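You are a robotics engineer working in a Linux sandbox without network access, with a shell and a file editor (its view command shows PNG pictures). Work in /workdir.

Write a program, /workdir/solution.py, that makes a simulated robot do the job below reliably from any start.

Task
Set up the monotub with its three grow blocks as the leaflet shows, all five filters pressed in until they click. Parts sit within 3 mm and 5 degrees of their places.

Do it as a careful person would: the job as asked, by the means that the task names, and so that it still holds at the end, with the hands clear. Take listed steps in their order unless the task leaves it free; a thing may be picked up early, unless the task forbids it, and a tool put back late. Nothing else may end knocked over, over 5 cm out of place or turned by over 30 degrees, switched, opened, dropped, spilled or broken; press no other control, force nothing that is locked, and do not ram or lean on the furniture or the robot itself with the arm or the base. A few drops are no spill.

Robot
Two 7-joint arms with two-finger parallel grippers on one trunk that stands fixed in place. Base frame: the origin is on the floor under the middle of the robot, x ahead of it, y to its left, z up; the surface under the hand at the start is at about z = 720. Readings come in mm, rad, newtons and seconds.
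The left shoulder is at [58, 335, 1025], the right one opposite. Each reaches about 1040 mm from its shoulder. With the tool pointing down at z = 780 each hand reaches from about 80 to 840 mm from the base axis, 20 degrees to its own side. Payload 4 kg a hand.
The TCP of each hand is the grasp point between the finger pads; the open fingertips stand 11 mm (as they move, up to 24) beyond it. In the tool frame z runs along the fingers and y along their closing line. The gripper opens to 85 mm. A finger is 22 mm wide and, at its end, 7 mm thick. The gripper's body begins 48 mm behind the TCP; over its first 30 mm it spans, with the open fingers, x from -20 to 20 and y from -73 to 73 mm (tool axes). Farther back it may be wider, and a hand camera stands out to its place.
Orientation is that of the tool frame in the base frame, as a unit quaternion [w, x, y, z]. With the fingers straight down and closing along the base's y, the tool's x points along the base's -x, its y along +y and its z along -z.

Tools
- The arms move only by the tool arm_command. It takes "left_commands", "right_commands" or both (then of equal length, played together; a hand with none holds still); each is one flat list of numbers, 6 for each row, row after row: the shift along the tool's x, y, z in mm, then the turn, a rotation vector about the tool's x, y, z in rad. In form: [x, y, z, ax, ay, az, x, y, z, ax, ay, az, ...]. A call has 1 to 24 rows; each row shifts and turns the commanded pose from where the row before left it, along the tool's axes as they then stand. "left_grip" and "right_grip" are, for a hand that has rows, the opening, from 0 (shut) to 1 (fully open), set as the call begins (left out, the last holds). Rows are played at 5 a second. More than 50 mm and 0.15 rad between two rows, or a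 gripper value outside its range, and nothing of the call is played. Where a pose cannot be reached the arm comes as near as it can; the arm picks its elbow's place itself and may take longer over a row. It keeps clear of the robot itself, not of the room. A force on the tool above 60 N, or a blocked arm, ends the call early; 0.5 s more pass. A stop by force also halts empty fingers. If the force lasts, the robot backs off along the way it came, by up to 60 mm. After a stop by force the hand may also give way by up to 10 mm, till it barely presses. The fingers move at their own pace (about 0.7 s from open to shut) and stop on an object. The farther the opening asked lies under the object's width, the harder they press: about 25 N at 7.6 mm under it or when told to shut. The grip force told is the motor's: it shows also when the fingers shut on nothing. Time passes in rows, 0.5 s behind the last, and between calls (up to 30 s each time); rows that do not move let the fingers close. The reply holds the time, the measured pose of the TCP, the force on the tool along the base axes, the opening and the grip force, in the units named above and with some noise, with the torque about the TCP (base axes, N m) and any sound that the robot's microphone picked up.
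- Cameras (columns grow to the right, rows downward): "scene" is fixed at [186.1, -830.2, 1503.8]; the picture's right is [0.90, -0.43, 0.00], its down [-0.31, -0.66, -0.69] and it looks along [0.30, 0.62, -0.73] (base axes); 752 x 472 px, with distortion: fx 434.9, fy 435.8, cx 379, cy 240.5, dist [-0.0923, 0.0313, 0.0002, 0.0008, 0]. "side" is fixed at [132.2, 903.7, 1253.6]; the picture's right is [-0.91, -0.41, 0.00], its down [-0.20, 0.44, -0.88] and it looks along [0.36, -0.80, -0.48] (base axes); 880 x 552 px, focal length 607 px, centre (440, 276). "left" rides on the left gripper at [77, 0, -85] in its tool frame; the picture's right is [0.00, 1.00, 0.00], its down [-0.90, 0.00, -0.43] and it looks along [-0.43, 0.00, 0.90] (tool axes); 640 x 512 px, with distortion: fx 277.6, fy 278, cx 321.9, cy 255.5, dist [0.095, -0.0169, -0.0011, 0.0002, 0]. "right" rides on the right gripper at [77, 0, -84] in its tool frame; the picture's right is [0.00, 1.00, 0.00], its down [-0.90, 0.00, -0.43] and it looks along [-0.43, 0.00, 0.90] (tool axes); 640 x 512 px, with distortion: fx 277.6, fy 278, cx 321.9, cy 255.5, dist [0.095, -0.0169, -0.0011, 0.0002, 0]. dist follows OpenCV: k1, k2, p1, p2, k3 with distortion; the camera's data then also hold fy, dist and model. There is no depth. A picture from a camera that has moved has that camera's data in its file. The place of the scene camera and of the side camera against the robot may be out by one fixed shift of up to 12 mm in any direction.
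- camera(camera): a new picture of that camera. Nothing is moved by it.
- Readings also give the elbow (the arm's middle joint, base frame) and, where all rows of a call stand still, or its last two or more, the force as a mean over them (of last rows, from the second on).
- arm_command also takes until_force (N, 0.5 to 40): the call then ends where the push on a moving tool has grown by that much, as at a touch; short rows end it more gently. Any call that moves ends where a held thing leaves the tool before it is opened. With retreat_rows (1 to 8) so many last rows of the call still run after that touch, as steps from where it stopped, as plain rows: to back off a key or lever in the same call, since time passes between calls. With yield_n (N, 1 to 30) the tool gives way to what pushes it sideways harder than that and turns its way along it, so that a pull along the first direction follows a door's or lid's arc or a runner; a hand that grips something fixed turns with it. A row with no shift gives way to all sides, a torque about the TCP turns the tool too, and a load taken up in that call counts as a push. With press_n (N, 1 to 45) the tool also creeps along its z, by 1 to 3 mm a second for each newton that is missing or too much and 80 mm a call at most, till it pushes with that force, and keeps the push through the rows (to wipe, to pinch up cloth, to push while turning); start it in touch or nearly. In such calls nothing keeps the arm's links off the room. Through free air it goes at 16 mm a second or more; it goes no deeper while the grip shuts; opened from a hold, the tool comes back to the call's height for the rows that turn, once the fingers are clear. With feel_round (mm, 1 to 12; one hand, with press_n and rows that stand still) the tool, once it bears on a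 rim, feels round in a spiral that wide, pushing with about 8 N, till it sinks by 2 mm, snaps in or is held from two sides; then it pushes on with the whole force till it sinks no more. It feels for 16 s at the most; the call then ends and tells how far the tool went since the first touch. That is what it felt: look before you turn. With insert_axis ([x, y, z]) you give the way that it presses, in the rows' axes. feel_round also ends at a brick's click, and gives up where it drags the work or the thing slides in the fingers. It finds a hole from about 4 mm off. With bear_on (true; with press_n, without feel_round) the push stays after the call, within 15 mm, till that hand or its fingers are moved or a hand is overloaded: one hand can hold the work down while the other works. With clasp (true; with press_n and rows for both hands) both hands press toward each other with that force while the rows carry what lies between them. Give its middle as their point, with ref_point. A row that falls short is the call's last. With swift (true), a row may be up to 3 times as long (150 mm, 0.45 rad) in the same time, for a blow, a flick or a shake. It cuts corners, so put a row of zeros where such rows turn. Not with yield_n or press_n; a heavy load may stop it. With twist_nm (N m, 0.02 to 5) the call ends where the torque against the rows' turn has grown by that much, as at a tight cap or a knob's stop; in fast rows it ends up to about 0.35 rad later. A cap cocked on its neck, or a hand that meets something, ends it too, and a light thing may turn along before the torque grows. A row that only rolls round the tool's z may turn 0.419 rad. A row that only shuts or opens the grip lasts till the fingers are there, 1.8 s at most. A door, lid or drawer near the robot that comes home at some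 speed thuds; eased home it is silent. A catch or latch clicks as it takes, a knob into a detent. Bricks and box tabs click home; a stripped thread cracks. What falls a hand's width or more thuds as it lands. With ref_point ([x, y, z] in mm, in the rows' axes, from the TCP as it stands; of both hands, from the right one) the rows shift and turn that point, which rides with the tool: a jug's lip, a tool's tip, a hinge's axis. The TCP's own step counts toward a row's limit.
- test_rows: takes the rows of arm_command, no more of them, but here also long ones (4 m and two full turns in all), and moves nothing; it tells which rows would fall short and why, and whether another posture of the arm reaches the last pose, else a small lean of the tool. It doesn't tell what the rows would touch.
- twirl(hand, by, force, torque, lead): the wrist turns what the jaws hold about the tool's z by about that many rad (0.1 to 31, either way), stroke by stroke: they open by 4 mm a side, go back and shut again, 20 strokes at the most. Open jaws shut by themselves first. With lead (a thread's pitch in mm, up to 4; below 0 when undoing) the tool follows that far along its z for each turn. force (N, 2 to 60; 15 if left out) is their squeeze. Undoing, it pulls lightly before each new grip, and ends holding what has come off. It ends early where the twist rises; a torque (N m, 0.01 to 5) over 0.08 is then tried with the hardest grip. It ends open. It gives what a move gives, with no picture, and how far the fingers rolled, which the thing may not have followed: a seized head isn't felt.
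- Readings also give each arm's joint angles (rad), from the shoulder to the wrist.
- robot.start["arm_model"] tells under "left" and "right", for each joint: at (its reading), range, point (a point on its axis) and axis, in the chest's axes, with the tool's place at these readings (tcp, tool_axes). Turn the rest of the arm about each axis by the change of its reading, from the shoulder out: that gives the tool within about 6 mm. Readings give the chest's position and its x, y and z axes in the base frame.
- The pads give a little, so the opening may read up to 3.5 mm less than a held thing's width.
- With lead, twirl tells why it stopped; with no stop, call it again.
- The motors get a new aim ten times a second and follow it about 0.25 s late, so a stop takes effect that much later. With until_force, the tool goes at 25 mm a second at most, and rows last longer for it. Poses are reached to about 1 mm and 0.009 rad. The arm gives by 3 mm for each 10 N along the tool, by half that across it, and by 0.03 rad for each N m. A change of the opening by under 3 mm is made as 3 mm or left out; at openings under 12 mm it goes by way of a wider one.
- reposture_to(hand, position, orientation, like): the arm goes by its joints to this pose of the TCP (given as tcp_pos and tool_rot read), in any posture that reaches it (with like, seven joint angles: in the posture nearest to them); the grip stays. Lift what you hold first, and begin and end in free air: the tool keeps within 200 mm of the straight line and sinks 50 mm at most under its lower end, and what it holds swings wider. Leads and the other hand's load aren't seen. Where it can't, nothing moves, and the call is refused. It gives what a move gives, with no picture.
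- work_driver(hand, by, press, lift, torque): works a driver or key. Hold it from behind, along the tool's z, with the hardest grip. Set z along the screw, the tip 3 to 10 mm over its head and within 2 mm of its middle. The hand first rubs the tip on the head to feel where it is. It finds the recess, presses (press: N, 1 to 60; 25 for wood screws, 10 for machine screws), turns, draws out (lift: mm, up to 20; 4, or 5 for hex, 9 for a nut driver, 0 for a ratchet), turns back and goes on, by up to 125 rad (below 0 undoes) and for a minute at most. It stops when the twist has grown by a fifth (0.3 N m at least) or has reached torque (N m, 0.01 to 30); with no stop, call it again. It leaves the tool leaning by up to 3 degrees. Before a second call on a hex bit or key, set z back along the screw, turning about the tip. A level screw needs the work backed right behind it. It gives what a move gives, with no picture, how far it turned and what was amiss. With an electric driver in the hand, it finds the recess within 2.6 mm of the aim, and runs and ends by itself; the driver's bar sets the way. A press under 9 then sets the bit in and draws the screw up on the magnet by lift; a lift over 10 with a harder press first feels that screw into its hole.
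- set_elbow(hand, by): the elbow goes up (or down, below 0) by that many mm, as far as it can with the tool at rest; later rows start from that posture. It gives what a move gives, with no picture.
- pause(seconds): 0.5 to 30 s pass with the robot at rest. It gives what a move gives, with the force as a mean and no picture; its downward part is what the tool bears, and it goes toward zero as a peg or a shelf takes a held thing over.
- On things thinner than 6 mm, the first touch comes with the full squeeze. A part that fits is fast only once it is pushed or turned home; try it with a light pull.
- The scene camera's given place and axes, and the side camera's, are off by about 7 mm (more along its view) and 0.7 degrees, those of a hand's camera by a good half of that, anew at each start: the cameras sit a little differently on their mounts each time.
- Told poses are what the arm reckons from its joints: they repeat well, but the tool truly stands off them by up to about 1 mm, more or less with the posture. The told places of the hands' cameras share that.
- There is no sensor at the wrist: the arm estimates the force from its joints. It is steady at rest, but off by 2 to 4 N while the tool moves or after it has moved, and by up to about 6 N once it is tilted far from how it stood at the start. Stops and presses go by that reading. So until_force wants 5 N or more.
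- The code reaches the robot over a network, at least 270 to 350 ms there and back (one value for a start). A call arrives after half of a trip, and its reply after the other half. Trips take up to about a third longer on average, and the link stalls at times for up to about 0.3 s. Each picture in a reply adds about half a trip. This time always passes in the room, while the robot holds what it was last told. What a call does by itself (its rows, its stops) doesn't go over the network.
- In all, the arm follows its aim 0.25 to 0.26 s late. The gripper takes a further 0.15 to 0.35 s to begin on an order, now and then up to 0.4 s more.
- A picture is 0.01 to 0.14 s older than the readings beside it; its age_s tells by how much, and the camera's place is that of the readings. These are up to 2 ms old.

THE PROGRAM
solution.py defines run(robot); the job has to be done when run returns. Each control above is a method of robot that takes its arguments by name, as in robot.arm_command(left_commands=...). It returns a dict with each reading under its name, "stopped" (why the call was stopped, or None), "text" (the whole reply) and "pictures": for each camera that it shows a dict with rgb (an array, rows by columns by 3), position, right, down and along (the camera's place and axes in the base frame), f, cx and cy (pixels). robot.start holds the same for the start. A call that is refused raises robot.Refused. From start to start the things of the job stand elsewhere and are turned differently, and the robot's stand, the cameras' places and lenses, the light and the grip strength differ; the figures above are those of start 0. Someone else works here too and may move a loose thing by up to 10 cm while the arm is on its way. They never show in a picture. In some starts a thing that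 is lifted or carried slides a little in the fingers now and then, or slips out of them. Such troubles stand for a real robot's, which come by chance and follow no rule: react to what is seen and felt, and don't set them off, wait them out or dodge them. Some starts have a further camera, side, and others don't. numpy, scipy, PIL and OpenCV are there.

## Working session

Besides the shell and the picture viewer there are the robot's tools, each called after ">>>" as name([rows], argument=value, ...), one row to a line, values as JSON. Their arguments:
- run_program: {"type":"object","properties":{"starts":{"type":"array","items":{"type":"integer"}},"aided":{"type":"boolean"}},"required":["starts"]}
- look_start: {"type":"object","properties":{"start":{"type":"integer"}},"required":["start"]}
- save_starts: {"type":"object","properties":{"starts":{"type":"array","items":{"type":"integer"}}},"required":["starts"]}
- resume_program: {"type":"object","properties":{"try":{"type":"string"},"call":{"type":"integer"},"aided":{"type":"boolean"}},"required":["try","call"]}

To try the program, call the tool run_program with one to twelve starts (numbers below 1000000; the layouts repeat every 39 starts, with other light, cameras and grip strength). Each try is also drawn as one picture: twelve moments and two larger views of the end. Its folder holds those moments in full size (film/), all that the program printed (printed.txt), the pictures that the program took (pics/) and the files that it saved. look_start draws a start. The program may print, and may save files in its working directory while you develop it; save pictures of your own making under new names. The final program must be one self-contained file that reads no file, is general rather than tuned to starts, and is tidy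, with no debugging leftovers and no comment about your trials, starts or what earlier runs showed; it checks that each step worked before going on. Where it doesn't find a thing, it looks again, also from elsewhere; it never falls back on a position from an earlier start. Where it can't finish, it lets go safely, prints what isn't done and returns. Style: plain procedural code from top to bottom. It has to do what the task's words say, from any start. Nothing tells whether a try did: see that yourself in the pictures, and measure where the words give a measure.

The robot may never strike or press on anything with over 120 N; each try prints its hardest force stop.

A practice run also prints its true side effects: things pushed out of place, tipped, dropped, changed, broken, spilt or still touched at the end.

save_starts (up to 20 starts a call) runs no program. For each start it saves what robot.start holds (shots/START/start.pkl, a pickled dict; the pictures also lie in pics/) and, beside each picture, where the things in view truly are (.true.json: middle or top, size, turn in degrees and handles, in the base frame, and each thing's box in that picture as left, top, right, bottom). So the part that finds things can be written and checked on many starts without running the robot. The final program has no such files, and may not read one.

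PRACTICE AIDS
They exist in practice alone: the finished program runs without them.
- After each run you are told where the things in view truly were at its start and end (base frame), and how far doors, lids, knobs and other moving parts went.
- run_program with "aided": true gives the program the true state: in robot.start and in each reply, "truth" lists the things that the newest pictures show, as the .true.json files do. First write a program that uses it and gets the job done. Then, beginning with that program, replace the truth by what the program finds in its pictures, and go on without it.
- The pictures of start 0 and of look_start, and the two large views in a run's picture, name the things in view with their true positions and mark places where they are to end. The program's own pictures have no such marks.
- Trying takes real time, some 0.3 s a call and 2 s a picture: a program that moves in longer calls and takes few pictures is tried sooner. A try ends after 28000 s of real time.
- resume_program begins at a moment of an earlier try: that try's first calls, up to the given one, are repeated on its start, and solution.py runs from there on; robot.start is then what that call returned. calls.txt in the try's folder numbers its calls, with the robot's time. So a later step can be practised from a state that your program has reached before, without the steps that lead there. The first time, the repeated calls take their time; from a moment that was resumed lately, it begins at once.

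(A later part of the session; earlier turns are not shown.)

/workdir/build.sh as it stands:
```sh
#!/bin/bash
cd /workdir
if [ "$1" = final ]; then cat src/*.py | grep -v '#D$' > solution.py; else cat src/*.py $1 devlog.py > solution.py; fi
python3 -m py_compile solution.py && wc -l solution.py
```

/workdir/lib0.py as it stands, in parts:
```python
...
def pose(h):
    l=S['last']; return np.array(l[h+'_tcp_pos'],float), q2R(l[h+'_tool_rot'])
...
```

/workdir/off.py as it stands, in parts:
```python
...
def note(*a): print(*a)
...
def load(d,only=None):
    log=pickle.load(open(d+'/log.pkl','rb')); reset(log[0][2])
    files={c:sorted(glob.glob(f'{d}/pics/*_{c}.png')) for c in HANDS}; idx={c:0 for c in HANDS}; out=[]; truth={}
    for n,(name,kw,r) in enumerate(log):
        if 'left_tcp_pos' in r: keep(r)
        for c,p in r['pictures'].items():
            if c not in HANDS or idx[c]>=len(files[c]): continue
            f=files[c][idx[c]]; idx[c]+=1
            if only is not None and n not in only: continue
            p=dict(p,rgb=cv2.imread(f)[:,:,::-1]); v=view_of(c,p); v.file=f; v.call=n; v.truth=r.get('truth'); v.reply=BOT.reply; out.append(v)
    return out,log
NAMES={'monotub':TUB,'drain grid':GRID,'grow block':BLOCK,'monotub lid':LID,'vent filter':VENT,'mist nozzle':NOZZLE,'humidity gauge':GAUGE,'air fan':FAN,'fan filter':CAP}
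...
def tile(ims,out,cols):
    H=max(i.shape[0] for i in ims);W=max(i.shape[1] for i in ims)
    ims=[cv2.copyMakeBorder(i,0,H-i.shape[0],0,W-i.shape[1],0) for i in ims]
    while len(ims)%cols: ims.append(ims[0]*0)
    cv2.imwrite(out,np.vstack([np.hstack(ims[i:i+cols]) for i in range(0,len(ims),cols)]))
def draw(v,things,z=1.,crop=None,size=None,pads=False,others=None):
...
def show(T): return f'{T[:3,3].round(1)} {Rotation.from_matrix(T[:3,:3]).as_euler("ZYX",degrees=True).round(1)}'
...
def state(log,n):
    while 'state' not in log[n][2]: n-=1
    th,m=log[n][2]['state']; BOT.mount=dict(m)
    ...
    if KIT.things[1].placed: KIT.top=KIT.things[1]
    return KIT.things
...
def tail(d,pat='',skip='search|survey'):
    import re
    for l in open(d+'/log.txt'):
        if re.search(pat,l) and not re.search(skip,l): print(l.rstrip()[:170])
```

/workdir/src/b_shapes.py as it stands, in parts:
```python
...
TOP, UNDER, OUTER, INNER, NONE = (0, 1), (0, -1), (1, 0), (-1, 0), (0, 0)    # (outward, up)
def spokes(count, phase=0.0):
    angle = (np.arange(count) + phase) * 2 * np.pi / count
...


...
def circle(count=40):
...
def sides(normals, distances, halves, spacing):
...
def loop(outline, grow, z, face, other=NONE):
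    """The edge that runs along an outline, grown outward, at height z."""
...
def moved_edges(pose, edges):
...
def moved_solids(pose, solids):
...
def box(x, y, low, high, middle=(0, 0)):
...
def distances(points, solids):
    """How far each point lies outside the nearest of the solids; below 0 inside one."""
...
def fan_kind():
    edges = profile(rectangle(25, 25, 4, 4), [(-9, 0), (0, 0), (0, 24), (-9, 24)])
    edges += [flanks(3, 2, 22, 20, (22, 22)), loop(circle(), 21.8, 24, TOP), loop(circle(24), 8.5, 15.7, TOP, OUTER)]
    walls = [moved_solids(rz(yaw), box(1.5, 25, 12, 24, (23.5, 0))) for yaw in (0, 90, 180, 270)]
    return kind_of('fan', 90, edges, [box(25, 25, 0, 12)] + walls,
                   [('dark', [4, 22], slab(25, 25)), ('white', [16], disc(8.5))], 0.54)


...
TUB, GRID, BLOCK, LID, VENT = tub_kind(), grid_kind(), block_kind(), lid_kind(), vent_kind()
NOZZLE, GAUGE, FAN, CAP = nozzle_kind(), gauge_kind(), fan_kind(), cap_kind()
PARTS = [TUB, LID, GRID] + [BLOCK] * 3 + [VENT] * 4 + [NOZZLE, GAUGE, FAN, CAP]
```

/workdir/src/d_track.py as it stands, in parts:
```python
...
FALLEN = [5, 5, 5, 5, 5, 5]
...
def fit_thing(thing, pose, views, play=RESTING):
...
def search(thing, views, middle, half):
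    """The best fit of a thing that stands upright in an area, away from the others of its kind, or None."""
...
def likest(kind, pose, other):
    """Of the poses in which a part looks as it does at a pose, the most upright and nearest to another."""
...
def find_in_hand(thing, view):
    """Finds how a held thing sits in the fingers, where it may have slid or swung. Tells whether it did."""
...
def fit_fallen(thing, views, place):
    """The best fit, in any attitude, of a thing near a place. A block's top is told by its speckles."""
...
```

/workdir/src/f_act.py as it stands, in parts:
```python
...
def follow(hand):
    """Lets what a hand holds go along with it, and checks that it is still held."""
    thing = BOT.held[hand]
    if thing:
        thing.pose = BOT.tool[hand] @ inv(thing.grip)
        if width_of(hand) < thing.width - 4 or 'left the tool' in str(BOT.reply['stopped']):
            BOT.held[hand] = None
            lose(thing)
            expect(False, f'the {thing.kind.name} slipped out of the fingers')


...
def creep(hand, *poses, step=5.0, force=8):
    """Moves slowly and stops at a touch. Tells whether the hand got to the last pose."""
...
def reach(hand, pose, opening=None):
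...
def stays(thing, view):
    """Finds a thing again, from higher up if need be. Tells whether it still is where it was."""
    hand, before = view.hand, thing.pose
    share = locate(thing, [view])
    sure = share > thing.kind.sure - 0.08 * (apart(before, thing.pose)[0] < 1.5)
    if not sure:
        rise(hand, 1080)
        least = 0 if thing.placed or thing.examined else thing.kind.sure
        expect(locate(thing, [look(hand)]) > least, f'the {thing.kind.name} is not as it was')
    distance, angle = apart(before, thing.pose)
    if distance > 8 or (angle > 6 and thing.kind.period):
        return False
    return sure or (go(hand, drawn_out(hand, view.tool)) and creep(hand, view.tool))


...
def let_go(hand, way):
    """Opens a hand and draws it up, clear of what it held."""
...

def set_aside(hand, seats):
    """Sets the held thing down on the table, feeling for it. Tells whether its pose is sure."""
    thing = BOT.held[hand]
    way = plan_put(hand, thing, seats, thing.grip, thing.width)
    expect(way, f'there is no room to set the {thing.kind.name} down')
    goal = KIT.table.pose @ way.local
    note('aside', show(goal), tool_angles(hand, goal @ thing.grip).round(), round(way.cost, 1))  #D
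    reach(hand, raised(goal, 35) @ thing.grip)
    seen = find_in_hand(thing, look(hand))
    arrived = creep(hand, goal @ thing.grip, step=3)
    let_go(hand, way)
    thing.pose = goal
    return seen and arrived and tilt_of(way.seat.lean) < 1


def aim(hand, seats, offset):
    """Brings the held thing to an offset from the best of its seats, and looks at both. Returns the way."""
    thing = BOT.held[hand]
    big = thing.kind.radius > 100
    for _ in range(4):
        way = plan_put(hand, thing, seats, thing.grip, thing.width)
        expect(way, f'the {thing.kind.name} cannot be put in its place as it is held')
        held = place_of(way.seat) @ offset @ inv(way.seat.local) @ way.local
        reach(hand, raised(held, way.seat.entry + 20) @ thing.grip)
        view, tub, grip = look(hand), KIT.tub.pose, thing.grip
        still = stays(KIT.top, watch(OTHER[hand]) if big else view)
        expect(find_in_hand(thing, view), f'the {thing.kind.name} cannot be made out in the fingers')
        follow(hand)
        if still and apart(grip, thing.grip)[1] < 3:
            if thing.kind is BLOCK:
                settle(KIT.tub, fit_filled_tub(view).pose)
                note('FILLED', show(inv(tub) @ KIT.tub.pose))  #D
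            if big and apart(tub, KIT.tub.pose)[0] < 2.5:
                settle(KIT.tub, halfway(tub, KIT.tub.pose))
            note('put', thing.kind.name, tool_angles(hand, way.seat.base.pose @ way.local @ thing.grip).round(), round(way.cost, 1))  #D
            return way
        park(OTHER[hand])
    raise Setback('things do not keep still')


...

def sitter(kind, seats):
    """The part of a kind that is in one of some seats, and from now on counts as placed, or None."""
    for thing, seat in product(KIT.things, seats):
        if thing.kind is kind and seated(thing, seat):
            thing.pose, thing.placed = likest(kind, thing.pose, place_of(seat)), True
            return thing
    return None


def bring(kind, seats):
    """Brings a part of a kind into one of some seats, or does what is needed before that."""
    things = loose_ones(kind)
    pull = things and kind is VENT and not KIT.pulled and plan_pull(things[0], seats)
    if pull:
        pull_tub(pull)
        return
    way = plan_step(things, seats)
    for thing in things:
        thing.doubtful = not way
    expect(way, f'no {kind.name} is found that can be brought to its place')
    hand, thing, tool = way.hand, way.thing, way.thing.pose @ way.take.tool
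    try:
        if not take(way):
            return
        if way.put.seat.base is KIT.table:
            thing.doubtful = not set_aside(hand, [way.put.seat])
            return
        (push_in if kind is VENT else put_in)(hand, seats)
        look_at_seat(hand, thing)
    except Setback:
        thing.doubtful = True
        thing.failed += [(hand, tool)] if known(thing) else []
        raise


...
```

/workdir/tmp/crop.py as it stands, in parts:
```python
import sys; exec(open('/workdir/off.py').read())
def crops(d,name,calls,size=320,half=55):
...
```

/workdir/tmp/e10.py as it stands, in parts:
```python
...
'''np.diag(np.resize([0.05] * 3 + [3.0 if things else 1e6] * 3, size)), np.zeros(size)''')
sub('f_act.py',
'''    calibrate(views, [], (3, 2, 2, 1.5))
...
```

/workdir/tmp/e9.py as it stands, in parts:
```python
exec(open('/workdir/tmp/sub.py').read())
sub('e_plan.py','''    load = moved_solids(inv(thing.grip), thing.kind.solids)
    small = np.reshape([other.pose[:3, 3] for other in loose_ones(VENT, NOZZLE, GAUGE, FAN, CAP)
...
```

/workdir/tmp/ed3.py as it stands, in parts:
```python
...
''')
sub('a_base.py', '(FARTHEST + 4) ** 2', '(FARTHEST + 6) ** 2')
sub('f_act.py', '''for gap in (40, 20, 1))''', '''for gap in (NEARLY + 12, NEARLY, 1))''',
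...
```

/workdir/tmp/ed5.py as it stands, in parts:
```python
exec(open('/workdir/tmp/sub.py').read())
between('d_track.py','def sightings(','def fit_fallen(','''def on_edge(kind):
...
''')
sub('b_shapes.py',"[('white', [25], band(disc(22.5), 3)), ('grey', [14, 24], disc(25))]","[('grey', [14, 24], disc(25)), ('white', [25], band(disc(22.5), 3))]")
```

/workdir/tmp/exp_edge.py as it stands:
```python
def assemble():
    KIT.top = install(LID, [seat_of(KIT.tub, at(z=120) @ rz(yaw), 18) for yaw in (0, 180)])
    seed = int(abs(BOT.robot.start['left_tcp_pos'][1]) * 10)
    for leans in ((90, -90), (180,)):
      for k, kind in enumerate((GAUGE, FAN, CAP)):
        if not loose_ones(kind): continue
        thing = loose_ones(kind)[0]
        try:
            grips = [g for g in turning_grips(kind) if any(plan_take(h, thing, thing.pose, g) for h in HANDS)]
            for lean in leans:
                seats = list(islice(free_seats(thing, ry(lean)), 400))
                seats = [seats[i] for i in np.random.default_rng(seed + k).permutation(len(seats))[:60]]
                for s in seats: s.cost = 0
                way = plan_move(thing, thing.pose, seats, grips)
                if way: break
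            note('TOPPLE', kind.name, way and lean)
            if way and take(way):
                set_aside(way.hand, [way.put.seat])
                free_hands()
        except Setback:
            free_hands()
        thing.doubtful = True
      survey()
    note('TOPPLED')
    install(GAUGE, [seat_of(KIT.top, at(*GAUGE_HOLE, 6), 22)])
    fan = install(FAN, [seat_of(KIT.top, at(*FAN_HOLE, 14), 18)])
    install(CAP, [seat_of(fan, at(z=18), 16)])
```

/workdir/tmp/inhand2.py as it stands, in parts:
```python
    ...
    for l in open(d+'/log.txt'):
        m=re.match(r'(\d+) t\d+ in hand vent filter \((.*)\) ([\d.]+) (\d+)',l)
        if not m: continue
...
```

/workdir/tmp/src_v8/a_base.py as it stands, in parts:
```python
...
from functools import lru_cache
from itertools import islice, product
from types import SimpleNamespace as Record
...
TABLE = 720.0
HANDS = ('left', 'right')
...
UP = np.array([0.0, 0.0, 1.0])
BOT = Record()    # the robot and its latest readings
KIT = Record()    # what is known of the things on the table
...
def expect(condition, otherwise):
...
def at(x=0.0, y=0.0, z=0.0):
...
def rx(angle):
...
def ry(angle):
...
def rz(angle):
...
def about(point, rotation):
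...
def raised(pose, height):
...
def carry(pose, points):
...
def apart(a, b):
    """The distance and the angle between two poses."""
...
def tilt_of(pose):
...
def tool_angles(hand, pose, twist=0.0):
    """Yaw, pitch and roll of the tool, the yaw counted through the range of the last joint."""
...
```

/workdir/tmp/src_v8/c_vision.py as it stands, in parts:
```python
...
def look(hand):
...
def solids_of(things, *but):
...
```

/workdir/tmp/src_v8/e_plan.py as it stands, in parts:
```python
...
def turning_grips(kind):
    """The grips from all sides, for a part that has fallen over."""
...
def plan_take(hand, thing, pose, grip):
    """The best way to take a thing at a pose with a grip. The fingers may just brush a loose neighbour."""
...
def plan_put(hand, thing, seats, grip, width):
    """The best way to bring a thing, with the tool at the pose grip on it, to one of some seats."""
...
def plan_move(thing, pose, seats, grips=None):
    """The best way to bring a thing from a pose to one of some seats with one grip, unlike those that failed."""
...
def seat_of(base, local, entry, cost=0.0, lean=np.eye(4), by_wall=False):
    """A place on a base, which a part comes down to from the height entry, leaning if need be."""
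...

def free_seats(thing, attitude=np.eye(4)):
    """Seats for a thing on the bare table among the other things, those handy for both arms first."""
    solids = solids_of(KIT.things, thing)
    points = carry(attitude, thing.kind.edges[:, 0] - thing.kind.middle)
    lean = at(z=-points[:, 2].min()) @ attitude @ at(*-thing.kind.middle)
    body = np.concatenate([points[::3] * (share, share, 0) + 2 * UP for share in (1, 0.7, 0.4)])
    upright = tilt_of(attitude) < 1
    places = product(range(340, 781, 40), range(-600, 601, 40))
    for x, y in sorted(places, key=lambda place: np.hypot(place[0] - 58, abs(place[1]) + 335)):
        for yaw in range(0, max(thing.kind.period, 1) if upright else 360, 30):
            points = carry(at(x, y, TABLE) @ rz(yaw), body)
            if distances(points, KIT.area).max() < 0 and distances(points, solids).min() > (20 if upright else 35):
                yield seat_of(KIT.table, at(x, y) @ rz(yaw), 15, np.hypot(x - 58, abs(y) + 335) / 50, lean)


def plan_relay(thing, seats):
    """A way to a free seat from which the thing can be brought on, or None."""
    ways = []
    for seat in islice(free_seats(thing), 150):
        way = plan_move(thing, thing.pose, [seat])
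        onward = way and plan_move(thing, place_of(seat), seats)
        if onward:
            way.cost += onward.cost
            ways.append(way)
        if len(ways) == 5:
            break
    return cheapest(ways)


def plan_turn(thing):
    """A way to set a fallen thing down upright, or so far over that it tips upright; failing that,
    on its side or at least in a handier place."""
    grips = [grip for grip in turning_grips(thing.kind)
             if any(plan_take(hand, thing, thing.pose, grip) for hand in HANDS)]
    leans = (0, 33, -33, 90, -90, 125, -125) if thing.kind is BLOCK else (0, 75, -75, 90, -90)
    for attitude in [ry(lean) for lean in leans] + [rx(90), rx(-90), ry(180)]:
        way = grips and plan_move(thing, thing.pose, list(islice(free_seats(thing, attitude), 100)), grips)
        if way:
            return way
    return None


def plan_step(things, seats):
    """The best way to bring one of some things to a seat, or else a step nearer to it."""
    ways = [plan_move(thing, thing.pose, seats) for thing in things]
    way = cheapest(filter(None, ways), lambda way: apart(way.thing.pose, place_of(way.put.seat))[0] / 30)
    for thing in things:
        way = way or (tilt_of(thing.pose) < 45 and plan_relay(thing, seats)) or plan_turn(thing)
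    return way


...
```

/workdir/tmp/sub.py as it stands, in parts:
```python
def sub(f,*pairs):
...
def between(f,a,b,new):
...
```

View /workdir/tmp/a.png

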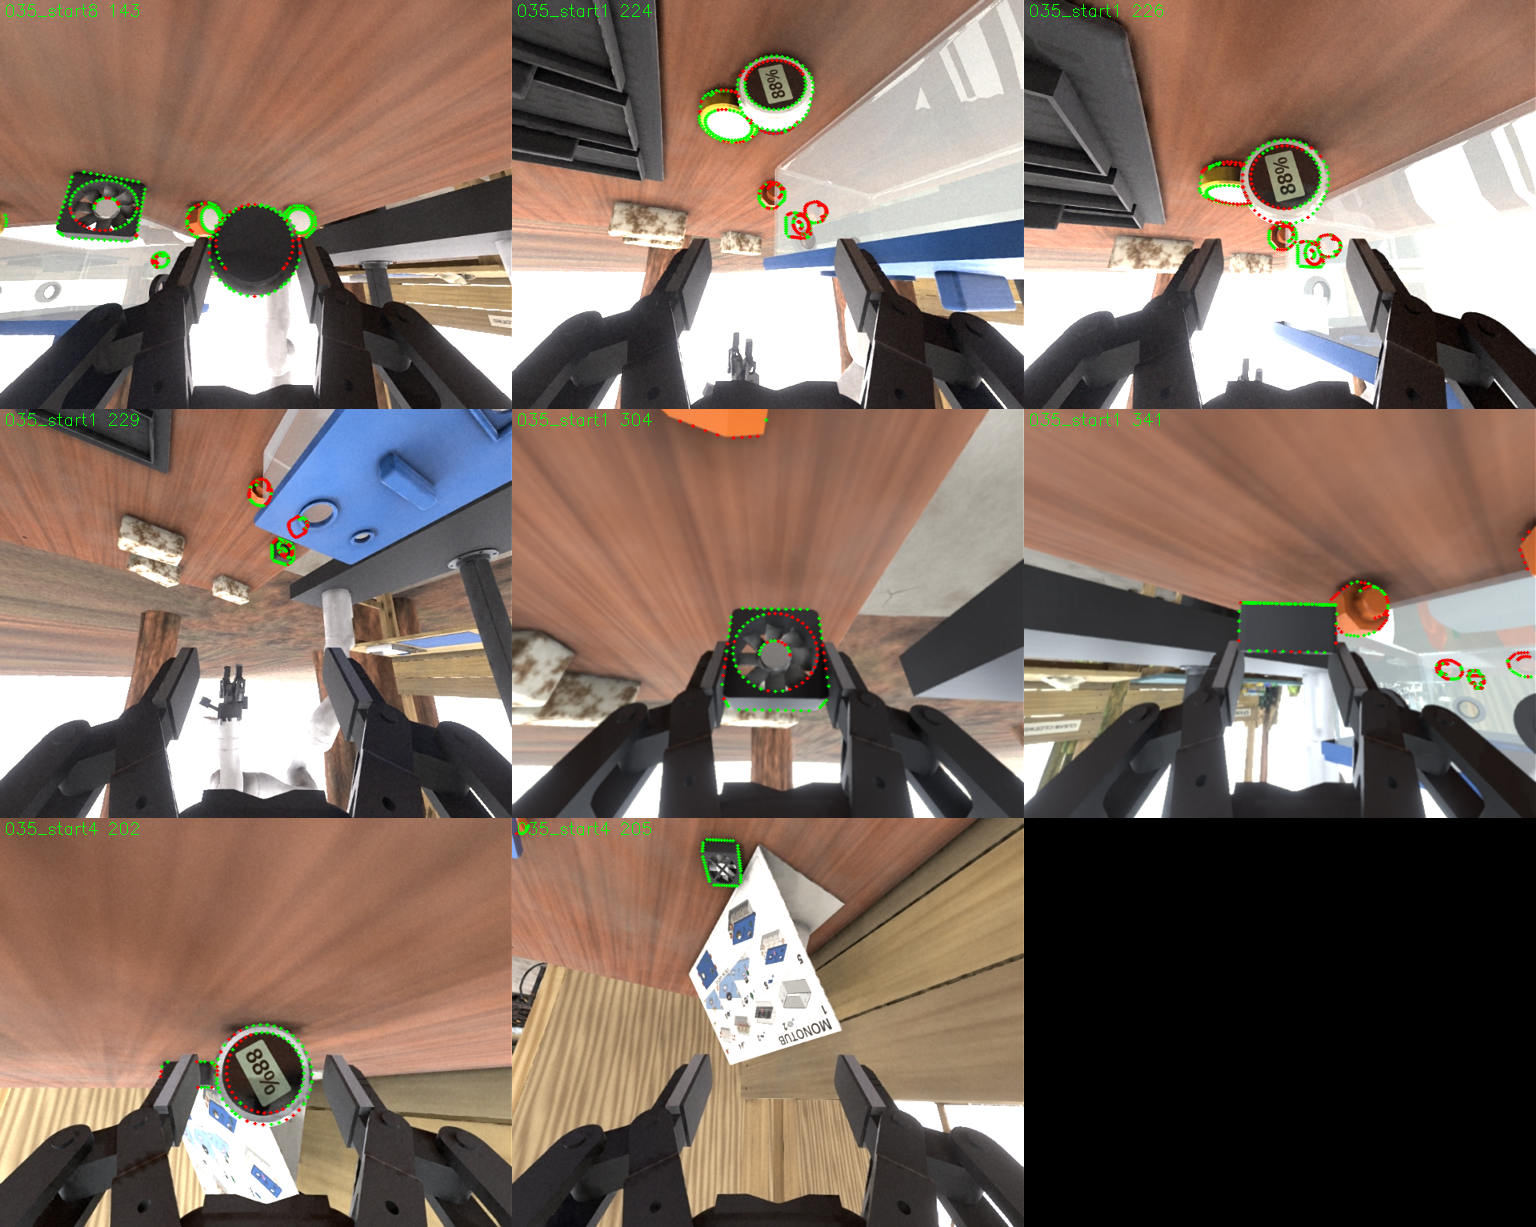

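```bash
cd /workdir; export OPENBLAS_NUM_THREADS=1; python3 - <<'E'
exec(open('/workdir/tmp/sub.py').read())
sub('b_shapes.py',"""    walls = [moved_solids(rz(yaw), box(1.5, 25, 12, 24""","""    strut = loop(sides(spokes(2, 0.5), [2, 2], [8, 8], 3), 0, 0, UNDER)
    edges += [loop(circle(), 21.8, 0, UNDER)] + [moved_edges(rz(yaw) @ at(12), strut) for yaw in (45, 135, 225, 315)]
    walls = [moved_solids(rz(yaw), box(1.5, 25, 12, 24""")
between('e_plan.py','def free_seats(','def plan_relay(','''def free_seats(thing, attitude=np.eye(4), lift=0):
    """Seats for a thing on the bare table among the other things, those handy for both arms first.

    A round part on its edge is kept well inside, and so turned that it would roll along the table.
    """
    solids = solids_of(KIT.things, thing)
    points = carry(attitude, thing.kind.edges[:, 0] - thing.kind.middle)
    lean = at(z=lift - points[:, 2].min()) @ attitude @ at(*-thing.kind.middle)
    body = np.concatenate([points[::3] * (share, share, 0) + 2 * UP for share in (1, 0.7, 0.4)])
    upright = tilt_of(attitude) < 1
    rolls = not upright and not thing.kind.period
    places = product(range(340, 781, 40), range(-600, 601, 40))
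    for x, y in sorted(places, key=lambda place: np.hypot(place[0] - 58, abs(place[1]) + 335)):
        for yaw in range(0, max(thing.kind.period, 1) if upright else 360, 30):
            points = carry(at(x, y, TABLE) @ rz(yaw), body)
            if distances(points, KIT.area).max() < -50 * rolls and distances(points, solids).min() > 35 - 15 * upright:
                cost = np.hypot(x - 58, abs(y) + 335) / 50 + 30 * rolls * (rz(yaw) @ attitude)[1, 2] ** 2
                yield seat_of(KIT.table, at(x, y) @ rz(yaw), 15, cost, lean)


def resting_seats(thing, count, lifts=(0,)):
    """Free seats for each attitude in turn: upright, so far over that it tips upright, on a side, upside down."""
    leans = (0, 33, -33, 90, -90, 125, -125) if thing.kind is BLOCK else (0, 75, -75, 90, -90)
    attitudes = [at()] if thing.kind.radius > 100 else [ry(lean) for lean in leans] + [rx(90), rx(-90), ry(180)]
    return (list(islice(free_seats(thing, attitude, lift), count)) for attitude, lift in product(attitudes, lifts))


''')
between('e_plan.py','def plan_turn(','def plan_step(','''def plan_turn(thing):
    """A way to set a fallen thing down as nearly upright as can be, or at least in a handier place, or None."""
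    grips = [grip for grip in turning_grips(thing.kind)
             if any(plan_take(hand, thing, thing.pose, grip) for hand in HANDS)]
    ways = (plan_move(thing, thing.pose, seats, grips) for seats in resting_seats(thing, 100) if grips)
    return next(filter(None, ways), None)


''')
between('f_act.py','def set_aside(','def aim(','''def set_aside(hand, *seats):
    """Sets the held thing down on the table, on one of some seats or else wherever it can, from a little
    higher if the fingers are in the way. Tells whether its pose is sure."""
    thing = BOT.held[hand]
    choices = chain([seats], resting_seats(thing, 300, (0, 6, 12)))
    way = next(filter(None, (plan_put(hand, thing, some, thing.grip, thing.width) for some in choices)), None)
    expect(way, f'there is no room to set the {thing.kind.name} down')
    goal = KIT.table.pose @ way.local
    note('aside', show(goal), tool_angles(hand, goal @ thing.grip).round(), round(way.cost, 1))  #D
    reach(hand, raised(goal, 35) @ thing.grip)
    seen = find_in_hand(thing, look(hand))
    arrived = creep(hand, goal @ thing.grip, step=3)
    let_go(hand, way)
    thing.pose = goal
    return seen and arrived and max(apart(way.seat.lean, at())) < 3


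''')
between('f_act.py',"""            thing = BOT.held[hand]
            lying = ""","def sitter(","""            set_aside(hand)


""")
sub('f_act.py',"""            thing.doubtful = not set_aside(hand, [way.put.seat])
""","""            fallen = tilt_of(likest(kind, thing.pose, at())) > 45
            thing.doubtful = not set_aside(hand, way.put.seat) or fallen
""",
"""    sure = share > thing.kind.sure - 0.08 * (apart(before, thing.pose)[0] < 1.5)
""","""    sure = share > thing.kind.sure - (0.15 if tilt_of(before) > 45 else 0.08 * (apart(before, thing.pose)[0] < 1.5))
""")
sub('a_base.py','from itertools import islice, product','from itertools import chain, islice, product')
E
sed -i 's/set_aside(way.hand, \[way.put.seat\])/set_aside(way.hand, way.put.seat)/' tmp/exp_edge.py
python3 - <<'E'
exec(open('/workdir/off.py').read())
for k in PARTS: print(k.name, k.edges[:,0,2].min().round(2), k.middle, k.radius.round(1))
ims=[]
views,log=load('runs/035_start4',{402,404,406,408,427,429,444})
th=state(log,428); fan=[t for t in th if t.kind is FAN][0]
for v in views:
    th=state(log,v.call+(1 if v.call>410 else 9-(v.call-400))); fan=[t for t in th if t.kind is FAN][0]
    for flip in (0,180):
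        p=fan.pose@about(FAN.middle,ry(flip)); r=fit_thing(fan,p,[v],FALLEN)
        t=Record(kind=FAN,pose=r.pose); im=draw(v,[t],crop=15,size=300); cv2.putText(im,f'{v.call} {flip} {r.share:.2f} {r.count}',(4,16),0,0.55,(0,255,0),1); ims.append(im)
tile(ims,'tmp/a.png',6)
E
```

```text
tub 73.2 [ 0.    0.   64.55] 167.6
lid 0.0 [ 0.    0.   19.25] 178.6
drain grid 1.1 [ 0.    0.   19.25] 163.0
grow block 0.05 [ 0.    0.   29.73] 69.3
grow block 0.05 [ 0.    0.   29.73] 69.3
grow block 0.05 [ 0.    0.   29.73] 69.3
vent filter 0.0 [ 0.   0.  18.5] 23.4
vent filter 0.0 [ 0.   0.  18.5] 23.4
vent filter 0.0 [ 0.   0.  18.5] 23.4
vent filter 0.0 [ 0.   0.  18.5] 23.4
mist nozzle 0.0 [ 0.  0. 22.] 14.8
humidity gauge 0.0 [ 0.  0. 13.] 25.0
fan 0.0 [ 0.  0. 12.] 34.1
fan filter 0.0 [0.  0.  9.4] 24.9
```

View /workdir/tmp/a.png

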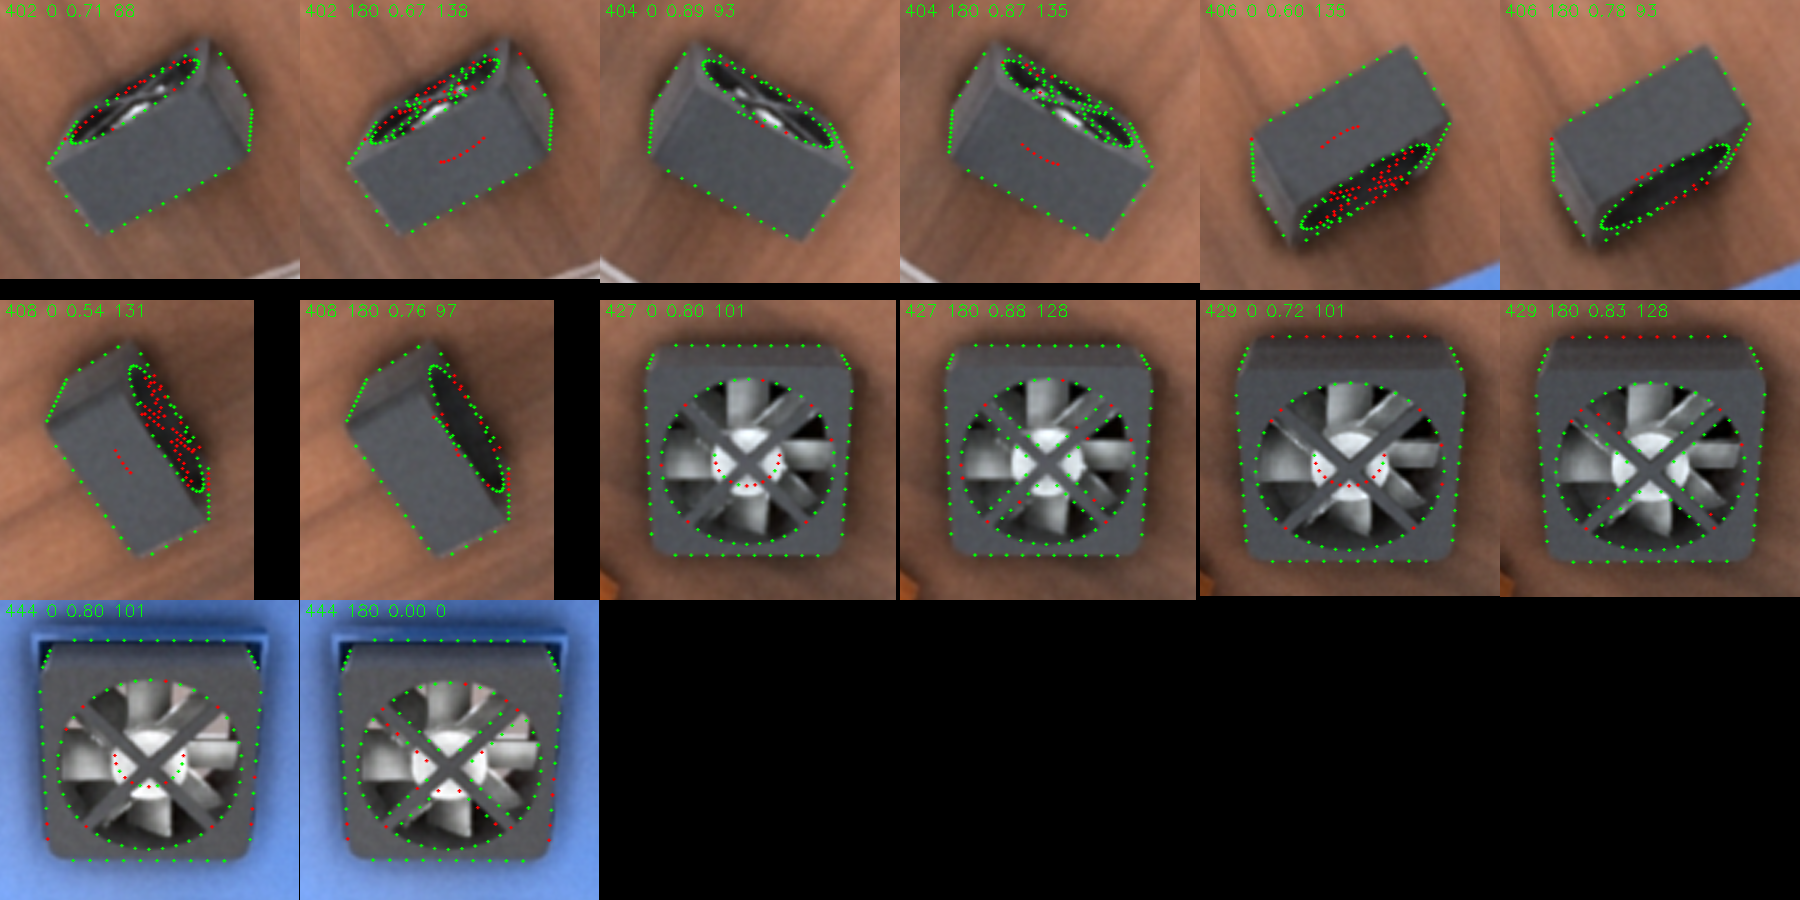

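```bash
cd /workdir; export OPENBLAS_NUM_THREADS=1; cat > tmp/fall2.py <<'E'
import sys,re; sys.path.insert(0,'/workdir')
from off import *
import off
seen=[]
def note(*a): seen.append(a)
off.note=note
name=sys.argv[1]
for d in sorted(sum((glob.glob(p) for p in sys.argv[2:]),[])):
    L=open(d+'/log.txt').read().split('\n')
    for l in L:
        if f'EXAMINED {name} (' not in l: continue
        n=int(l.split()[0]); log=pickle.load(open(d+'/log.pkl','rb'))
        cams=[k for k in range(n+1) if log[k][0]=='camera'][-4:]
        views,_=load(d,set(cams)); th=state(log,n); KIT.tours=1
        t=[t for t in th if t.kind.name==name][0]; t.last=at(z=-2000)
        T=[x for v in views for x in v.truth if NAMES.get(x['name']) is t.kind]
        if not T: continue
        del seen[:]; r=fit_fallen(t,views,np.array(T[0]['centre']))
        old=np.array([float(x) for x in re.search(r'\((.*)\)',l).group(1).replace('|','').split()])
        oldz=Rotation.from_euler('xyz',old[3:],degrees=True).as_matrix()[:,2]
        other=fit_thing(t,r.pose@about(t.kind.middle,ry(180)),views,FALLEN)
        print(d[5:],n,'truth tilt',T[0]['tilt'],'fit tilt %.0f share %.2f flipped %.2f same as old %.1f'%(tilt_of(r.pose),r.share,other.share,oldz@r.pose[:3,2]),flush=True)
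E
python3 tmp/fall2.py fan 'runs/027*' 'runs/03[1-3]*' 'runs/035*' > tmp/o1.txt 2>&1 & (python3 tmp/fall2.py fan 'runs/034*'; python3 tmp/fall2.py 'fan filter' 'runs/035*') > tmp/o2.txt 2>&1; wait; cat tmp/o1.txt tmp/o2.txt
```

```text
027_start83 524 truth tilt 0 fit tilt 0 share 0.69 flipped 0.55 same as old 1.0
031_start228 446 truth tilt 0 fit tilt 0 share 0.75 flipped 0.61 same as old 1.0
032_start234 490 truth tilt 0 fit tilt 0 share 0.80 flipped 0.65 same as old 1.0
033_start241 645 truth tilt 0 fit tilt 0 share 0.74 flipped 0.60 same as old 1.0
033_start248 484 truth tilt 0 fit tilt 0 share 0.74 flipped 0.59 same as old 1.0
035_start1 128 truth tilt 90 fit tilt 90 share 0.62 flipped 0.53 same as old 1.0
035_start1 213 truth tilt 90 fit tilt 90 share 0.74 flipped 0.62 same as old 1.0
035_start1 378 truth tilt 90 fit tilt 90 share 0.64 flipped 0.56 same as old 1.0
035_start4 131 truth tilt 90 fit tilt 90 share 0.85 flipped 0.71 same as old 1.0
035_start4 187 truth tilt 180 fit tilt 180 share 0.87 flipped 0.80 same as old 1.0
035_start4 369 truth tilt 90 fit tilt 90 share 0.68 flipped 0.61 same as old 1.0
035_start4 408 truth tilt 90 fit tilt 90 share 0.84 flipped 0.70 same as old -1.0
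035_start7 124 truth tilt 0 fit tilt 0 share 0.84 flipped 0.67 same as old 1.0
035_start8 126 truth tilt 90 fit tilt 90 share 0.76 flipped 0.62 same as old 1.0
035_start8 200 truth tilt 90 fit tilt 90 share 0.82 flipped 0.68 same as old 1.0
034_start1 152 truth tilt 90 fit tilt 89 share 0.81 flipped 0.68 same as old 1.0
034_start2 135 truth tilt 90 fit tilt 90 share 0.87 flipped 0.68 same as old 1.0
034_start3 153 truth tilt 90 fit tilt 90 share 0.77 flipped 0.71 same as old 1.0
034_start4 152 truth tilt 90 fit tilt 90 share 0.81 flipped 0.67 same as old -1.0
034_start4 271 truth tilt 90 fit tilt 88 share 0.65 flipped 0.54 same as old 1.0
034_start5 158 truth tilt 90 fit tilt 90 share 0.82 flipped 0.69 same as old 1.0
034_start6 144 truth tilt 90 fit tilt 90 share 0.66 flipped 0.59 same as old 1.0
035_start1 137 truth tilt 90 fit tilt 90 share 0.78 flipped 0.65 same as old 1.0
035_start1 222 truth tilt 0 fit tilt 0 share 0.96 flipped 0.88 same as old 1.0
035_start4 139 truth tilt 90 fit tilt 90 share 0.75 flipped 0.54 same as old 1.0
035_start4 195 truth tilt 90 fit tilt 90 share 0.75 flipped 0.54 same as old 1.0
035_start7 133 truth tilt 90 fit tilt 90 share 0.80 flipped 0.62 same as old 1.0
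035_start7 295 truth tilt 0 fit tilt 0 share 0.97 flipped 0.85 same as old 1.0
035_start8 134 truth tilt 90 fit tilt 90 share 0.86 flipped 0.69 same as old 1.0
035_start8 208 truth tilt 90 fit tilt 90 share 0.81 flipped 0.67 same as old 1.0
```

```bash
cd /workdir; sed -i 's/((90, -90), (180,))/((90, -90), (180, 150, -150, 125, -125))/' tmp/exp_edge.py; ./build.sh tmp/exp_edge.py
```

```text
2075 solution.py
```

>>> run_program(starts=[4,8,10,12,14], aided=true)

```text
start 4: the program ran to its end; ended at 2157 s after 764 calls; force stops 0; side effects: none; picture: runs/036_start4/film.png
truly, at the start (base frame, mm): monotub middle [459.0, -216.0, 785.0], turned 82.0 degrees; drain grid middle [687.0, 139.0, 740.0], turned 120.0 degrees; grow block middle [446.0, 306.0, 750.0], turned -97.0 degrees; grow block middle [505.0, 413.0, 750.0], turned 79.0 degrees; grow block middle [414.0, 185.0, 750.0], turned 143.0 degrees; monotub lid middle [634.0, -566.0, 740.0], turned -88.0 degrees; humidity gauge middle [706.0, -299.0, 733.0], turned 160.0 degrees; mist nozzle middle [459.0, -505.0, 742.0], turned -110.0 degrees; air fan middle [471.0, -766.0, 732.0], turned -166.0 degrees; vent filter middle [389.0, 58.0, 738.0], turned -42.0 degrees; vent filter middle [393.0, -11.0, 738.0], turned -39.0 degrees; vent filter middle [422.0, -410.0, 738.0], turned -23.0 degrees; vent filter middle [486.0, -442.0, 738.0], turned -19.0 degrees; fan filter middle [328.0, -429.0, 729.0], turned -7.0 degrees
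truly, at the end (base frame, mm): monotub middle [459.0, -216.0, 785.0], turned 82.0 degrees; drain grid middle [687.0, 139.0, 740.0], turned 120.0 degrees; grow block middle [446.0, 306.0, 750.0], turned -97.0 degrees; grow block middle [505.0, 413.0, 750.0], turned 79.0 degrees; grow block middle [414.0, 185.0, 750.0], turned 143.0 degrees; monotub lid middle [459.0, -215.0, 860.0], turned -98.0 degrees; humidity gauge middle [512.0, -133.0, 859.0], turned 172.0 degrees; mist nozzle middle [459.0, -505.0, 742.0], turned -110.0 degrees; air fan middle [505.0, -7.0, 745.0], turned 121.0 degrees; vent filter middle [389.0, 58.0, 738.0], turned -42.0 degrees; vent filter middle [393.0, -11.0, 738.0], turned -39.0 degrees; vent filter middle [422.0, -410.0, 738.0], turned -23.0 degrees; vent filter middle [486.0, -442.0, 738.0], turned -19.0 degrees; fan filter middle [492.0, -606.0, 729.0], turned 101.0 degrees
Stopping, as the fan could not be put in its place.
Not in place: drain grid, grow block, grow block, grow block, vent filter, vent filter, vent filter, vent filter, mist nozzle, fan, fan filter.
cpu 757.5 calls 764

start 8: the program ran to its end; ended at 1081 s after 380 calls; force stops 0; side effects: none; picture: runs/036_start8/film.png
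truly, at the start (base frame, mm): monotub middle [594.0, 55.0, 785.0], turned -138.0 degrees; drain grid middle [716.0, 473.0, 740.0], turned -128.0 degrees; grow block middle [444.0, 627.0, 750.0], turned 48.0 degrees; grow block middle [430.0, 488.0, 750.0], turned -106.0 degrees; grow block middle [368.0, 379.0, 750.0], turned -86.0 degrees; monotub lid middle [661.0, -298.0, 740.0], turned -88.0 degrees; humidity gauge middle [374.0, -324.0, 733.0], turned -131.0 degrees; mist nozzle middle [464.0, -572.0, 742.0], turned -159.0 degrees; air fan middle [362.0, -490.0, 732.0], turned -166.0 degrees; vent filter middle [386.0, 283.0, 738.0], turned -44.0 degrees; vent filter middle [486.0, 271.0, 738.0], turned -14.0 degrees; vent filter middle [386.0, -218.0, 738.0], turned -3.0 degrees; vent filter middle [492.0, -175.0, 738.0], turned -54.0 degrees; fan filter middle [362.0, -114.0, 729.0], turned -30.0 degrees
truly, at the end (base frame, mm): monotub middle [594.0, 55.0, 785.0], turned -138.0 degrees; drain grid middle [716.0, 473.0, 740.0], turned -128.0 degrees; grow block middle [444.0, 627.0, 750.0], turned 48.0 degrees; grow block middle [430.0, 488.0, 750.0], turned -106.0 degrees; grow block middle [368.0, 379.0, 750.0], turned -86.0 degrees; monotub lid middle [593.0, 54.0, 860.0], turned -139.0 degrees; humidity gauge middle [687.0, 81.0, 859.0], turned -134.0 degrees; mist nozzle middle [464.0, -572.0, 742.0], turned -159.0 degrees; air fan middle [530.0, -3.0, 866.0], turned -49.0 degrees; vent filter middle [386.0, 283.0, 738.0], turned -44.0 degrees; vent filter middle [486.0, 271.0, 738.0], turned -14.0 degrees; vent filter middle [386.0, -218.0, 738.0], turned -3.0 degrees; vent filter middle [492.0, -175.0, 738.0], turned -54.0 degrees; fan filter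 middle [530.0, -3.0, 881.0], turned 131.0 degrees
Not in place: drain grid, grow block, grow block, grow block, vent filter, vent filter, vent filter, vent filter, mist nozzle.
cpu 376.8 calls 380

start 10: the program ran to its end; ended at 1503 s after 511 calls; force stops 0; side effects: none; picture: runs/036_start10/film.png
truly, at the start (base frame, mm): monotub middle [450.0, 50.0, 785.0], turned -90.0 degrees; drain grid middle [765.0, 197.0, 740.0], turned -118.0 degrees; grow block middle [396.0, 599.0, 750.0], turned -101.0 degrees; grow block middle [495.0, 464.0, 750.0], turned -92.0 degrees; grow block middle [432.0, 374.0, 750.0], turned -86.0 degrees; monotub lid middle [631.0, -288.0, 740.0], turned -88.0 degrees; humidity gauge middle [423.0, -144.0, 733.0], turned -88.0 degrees; mist nozzle middle [588.0, -526.0, 742.0], turned 13.0 degrees; air fan middle [374.0, -314.0, 732.0], turned -6.0 degrees; vent filter middle [365.0, 293.0, 738.0], turned -11.0 degrees; vent filter middle [531.0, 271.0, 738.0], turned -7.0 degrees; vent filter middle [380.0, -215.0, 738.0], turned -45.0 degrees; vent filter middle [485.0, -193.0, 738.0], turned -22.0 degrees; fan filter middle [450.0, -271.0, 729.0], turned -86.0 degrees
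truly, at the end (base frame, mm): monotub middle [450.0, 50.0, 785.0], turned -90.0 degrees; drain grid middle [765.0, 197.0, 740.0], turned -118.0 degrees; grow block middle [396.0, 599.0, 750.0], turned -101.0 degrees; grow block middle [495.0, 464.0, 750.0], turned -92.0 degrees; grow block middle [432.0, 374.0, 750.0], turned -86.0 degrees; monotub lid middle [450.0, 50.0, 860.0], turned -90.0 degrees; humidity gauge middle [493.0, 138.0, 859.0], turned 4.0 degrees; mist nozzle middle [579.0, -544.0, 742.0], turned 59.0 degrees; air fan middle [450.0, -35.0, 866.0], turned 90.0 degrees; vent filter middle [365.0, 293.0, 738.0], turned -11.0 degrees; vent filter middle [531.0, 271.0, 738.0], turned -7.0 degrees; vent filter middle [380.0, -215.0, 738.0], turned -45.0 degrees; vent filter middle [485.0, -193.0, 738.0], turned -22.0 degrees; fan filter middle [450.0, -35.0, 881.0], turned 103.0 degrees
Looking again, as the fan filter slipped out of the fingers.
Not in place: drain grid, grow block, grow block, grow block, vent filter, vent filter, vent filter, vent filter, mist nozzle.
cpu 534.2 calls 511

start 12: the program ran to its end; ended at 1362 s after 484 calls; force stops 0; side effects: none; picture: runs/036_start12/film.png
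truly, at the start (base frame, mm): monotub middle [490.0, -13.0, 785.0], turned 87.0 degrees; drain grid middle [801.0, 252.0, 740.0], turned -98.0 degrees; grow block middle [413.0, 541.0, 750.0], turned -168.0 degrees; grow block middle [458.0, 417.0, 750.0], turned -96.0 degrees; grow block middle [502.0, 318.0, 750.0], turned -84.0 degrees; monotub lid middle [689.0, -446.0, 740.0], turned -89.0 degrees; humidity gauge middle [664.0, -181.0, 733.0], turned -1.0 degrees; mist nozzle middle [477.0, -198.0, 742.0], turned 99.0 degrees; air fan middle [479.0, -532.0, 732.0], turned 57.0 degrees; vent filter middle [553.0, 185.0, 738.0], turned -37.0 degrees; vent filter middle [430.0, 201.0, 738.0], turned 6.0 degrees; vent filter middle [414.0, -224.0, 738.0], turned 7.0 degrees; vent filter middle [569.0, -254.0, 738.0], turned -54.0 degrees; fan filter middle [438.0, -339.0, 729.0], turned 79.0 degrees
truly, at the end (base frame, mm): monotub middle [486.0, -14.0, 785.0], turned 86.0 degrees; drain grid middle [801.0, 252.0, 740.0], turned -98.0 degrees; grow block middle [413.0, 541.0, 750.0], turned -168.0 degrees; grow block middle [458.0, 417.0, 750.0], turned -96.0 degrees; grow block middle [502.0, 318.0, 750.0], turned -84.0 degrees; monotub lid middle [484.0, -13.0, 860.0], turned -94.0 degrees; humidity gauge middle [532.0, 72.0, 859.0], turned 155.0 degrees; mist nozzle middle [477.0, -198.0, 742.0], turned 99.0 degrees; air fan middle [478.0, -98.0, 866.0], turned -94.0 degrees; vent filter middle [553.0, 185.0, 738.0], turned -37.0 degrees; vent filter middle [430.0, 201.0, 738.0], turned 6.0 degrees; vent filter middle [414.0, -224.0, 738.0], turned 7.0 degrees; vent filter middle [569.0, -254.0, 738.0], turned -54.0 degrees; fan filter middle [478.0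, -98.0, 881.0], turned -61.0 degrees
Not in place: drain grid, grow block, grow block, grow block, vent filter, vent filter, vent filter, vent filter, mist nozzle.
cpu 476.8 calls 484

start 14: the program ran to its end; ended at 2325 s after 811 calls; force stops 0; side effects: none; picture: runs/036_start14/film.png
truly, at the start (base frame, mm): monotub middle [530.0, 33.0, 785.0], turned 34.0 degrees; drain grid middle [776.0, 402.0, 740.0], turned 163.0 degrees; grow block middle [460.0, 599.0, 750.0], turned 69.0 degrees; grow block middle [500.0, 438.0, 750.0], turned -76.0 degrees; grow block middle [469.0, 329.0, 750.0], turned -96.0 degrees; monotub lid middle [707.0, -352.0, 740.0], turned -91.0 degrees; humidity gauge middle [460.0, -191.0, 733.0], turned -163.0 degrees; mist nozzle middle [509.0, -624.0, 742.0], turned 44.0 degrees; air fan middle [464.0, -502.0, 732.0], turned 162.0 degrees; vent filter middle [450.0, 248.0, 738.0], turned -15.0 degrees; vent filter middle [575.0, 250.0, 738.0], turned -20.0 degrees; vent filter middle [520.0, -300.0, 738.0], turned -34.0 degrees; vent filter middle [533.0, -197.0, 738.0], turned -50.0 degrees; fan filter middle [433.0, -325.0, 729.0], turned -121.0 degrees
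truly, at the end (base frame, mm): monotub middle [530.0, 33.0, 785.0], turned 34.0 degrees; drain grid middle [776.0, 402.0, 740.0], turned 163.0 degrees; grow block middle [460.0, 599.0, 750.0], turned 69.0 degrees; grow block middle [500.0, 438.0, 750.0], turned -76.0 degrees; grow block middle [469.0, 329.0, 750.0], turned -96.0 degrees; monotub lid middle [530.0, 33.0, 860.0], turned 33.0 degrees; humidity gauge middle [433.0, 20.0, 859.0], turned 101.0 degrees; mist nozzle middle [509.0, -624.0, 742.0], turned 44.0 degrees; air fan middle [429.0, -200.0, 745.0], turned -180.0 degrees; vent filter middle [450.0, 248.0, 738.0], turned -15.0 degrees; vent filter middle [520.0, -300.0, 738.0], turned -34.0 degrees; vent filter middle [533.0, -197.0, 738.0], turned -50.0 degrees; fan filter middle [433.0, -325.0, 729.0], turned -121.0 degrees
Looking again, as the humidity gauge is not as it was.
Stopping, as the fan could not be put in its place.
Not in place: drain grid, grow block, grow block, grow block, vent filter, vent filter, vent filter, vent filter, mist nozzle, fan, fan filter.
cpu 702.4 calls 811
```

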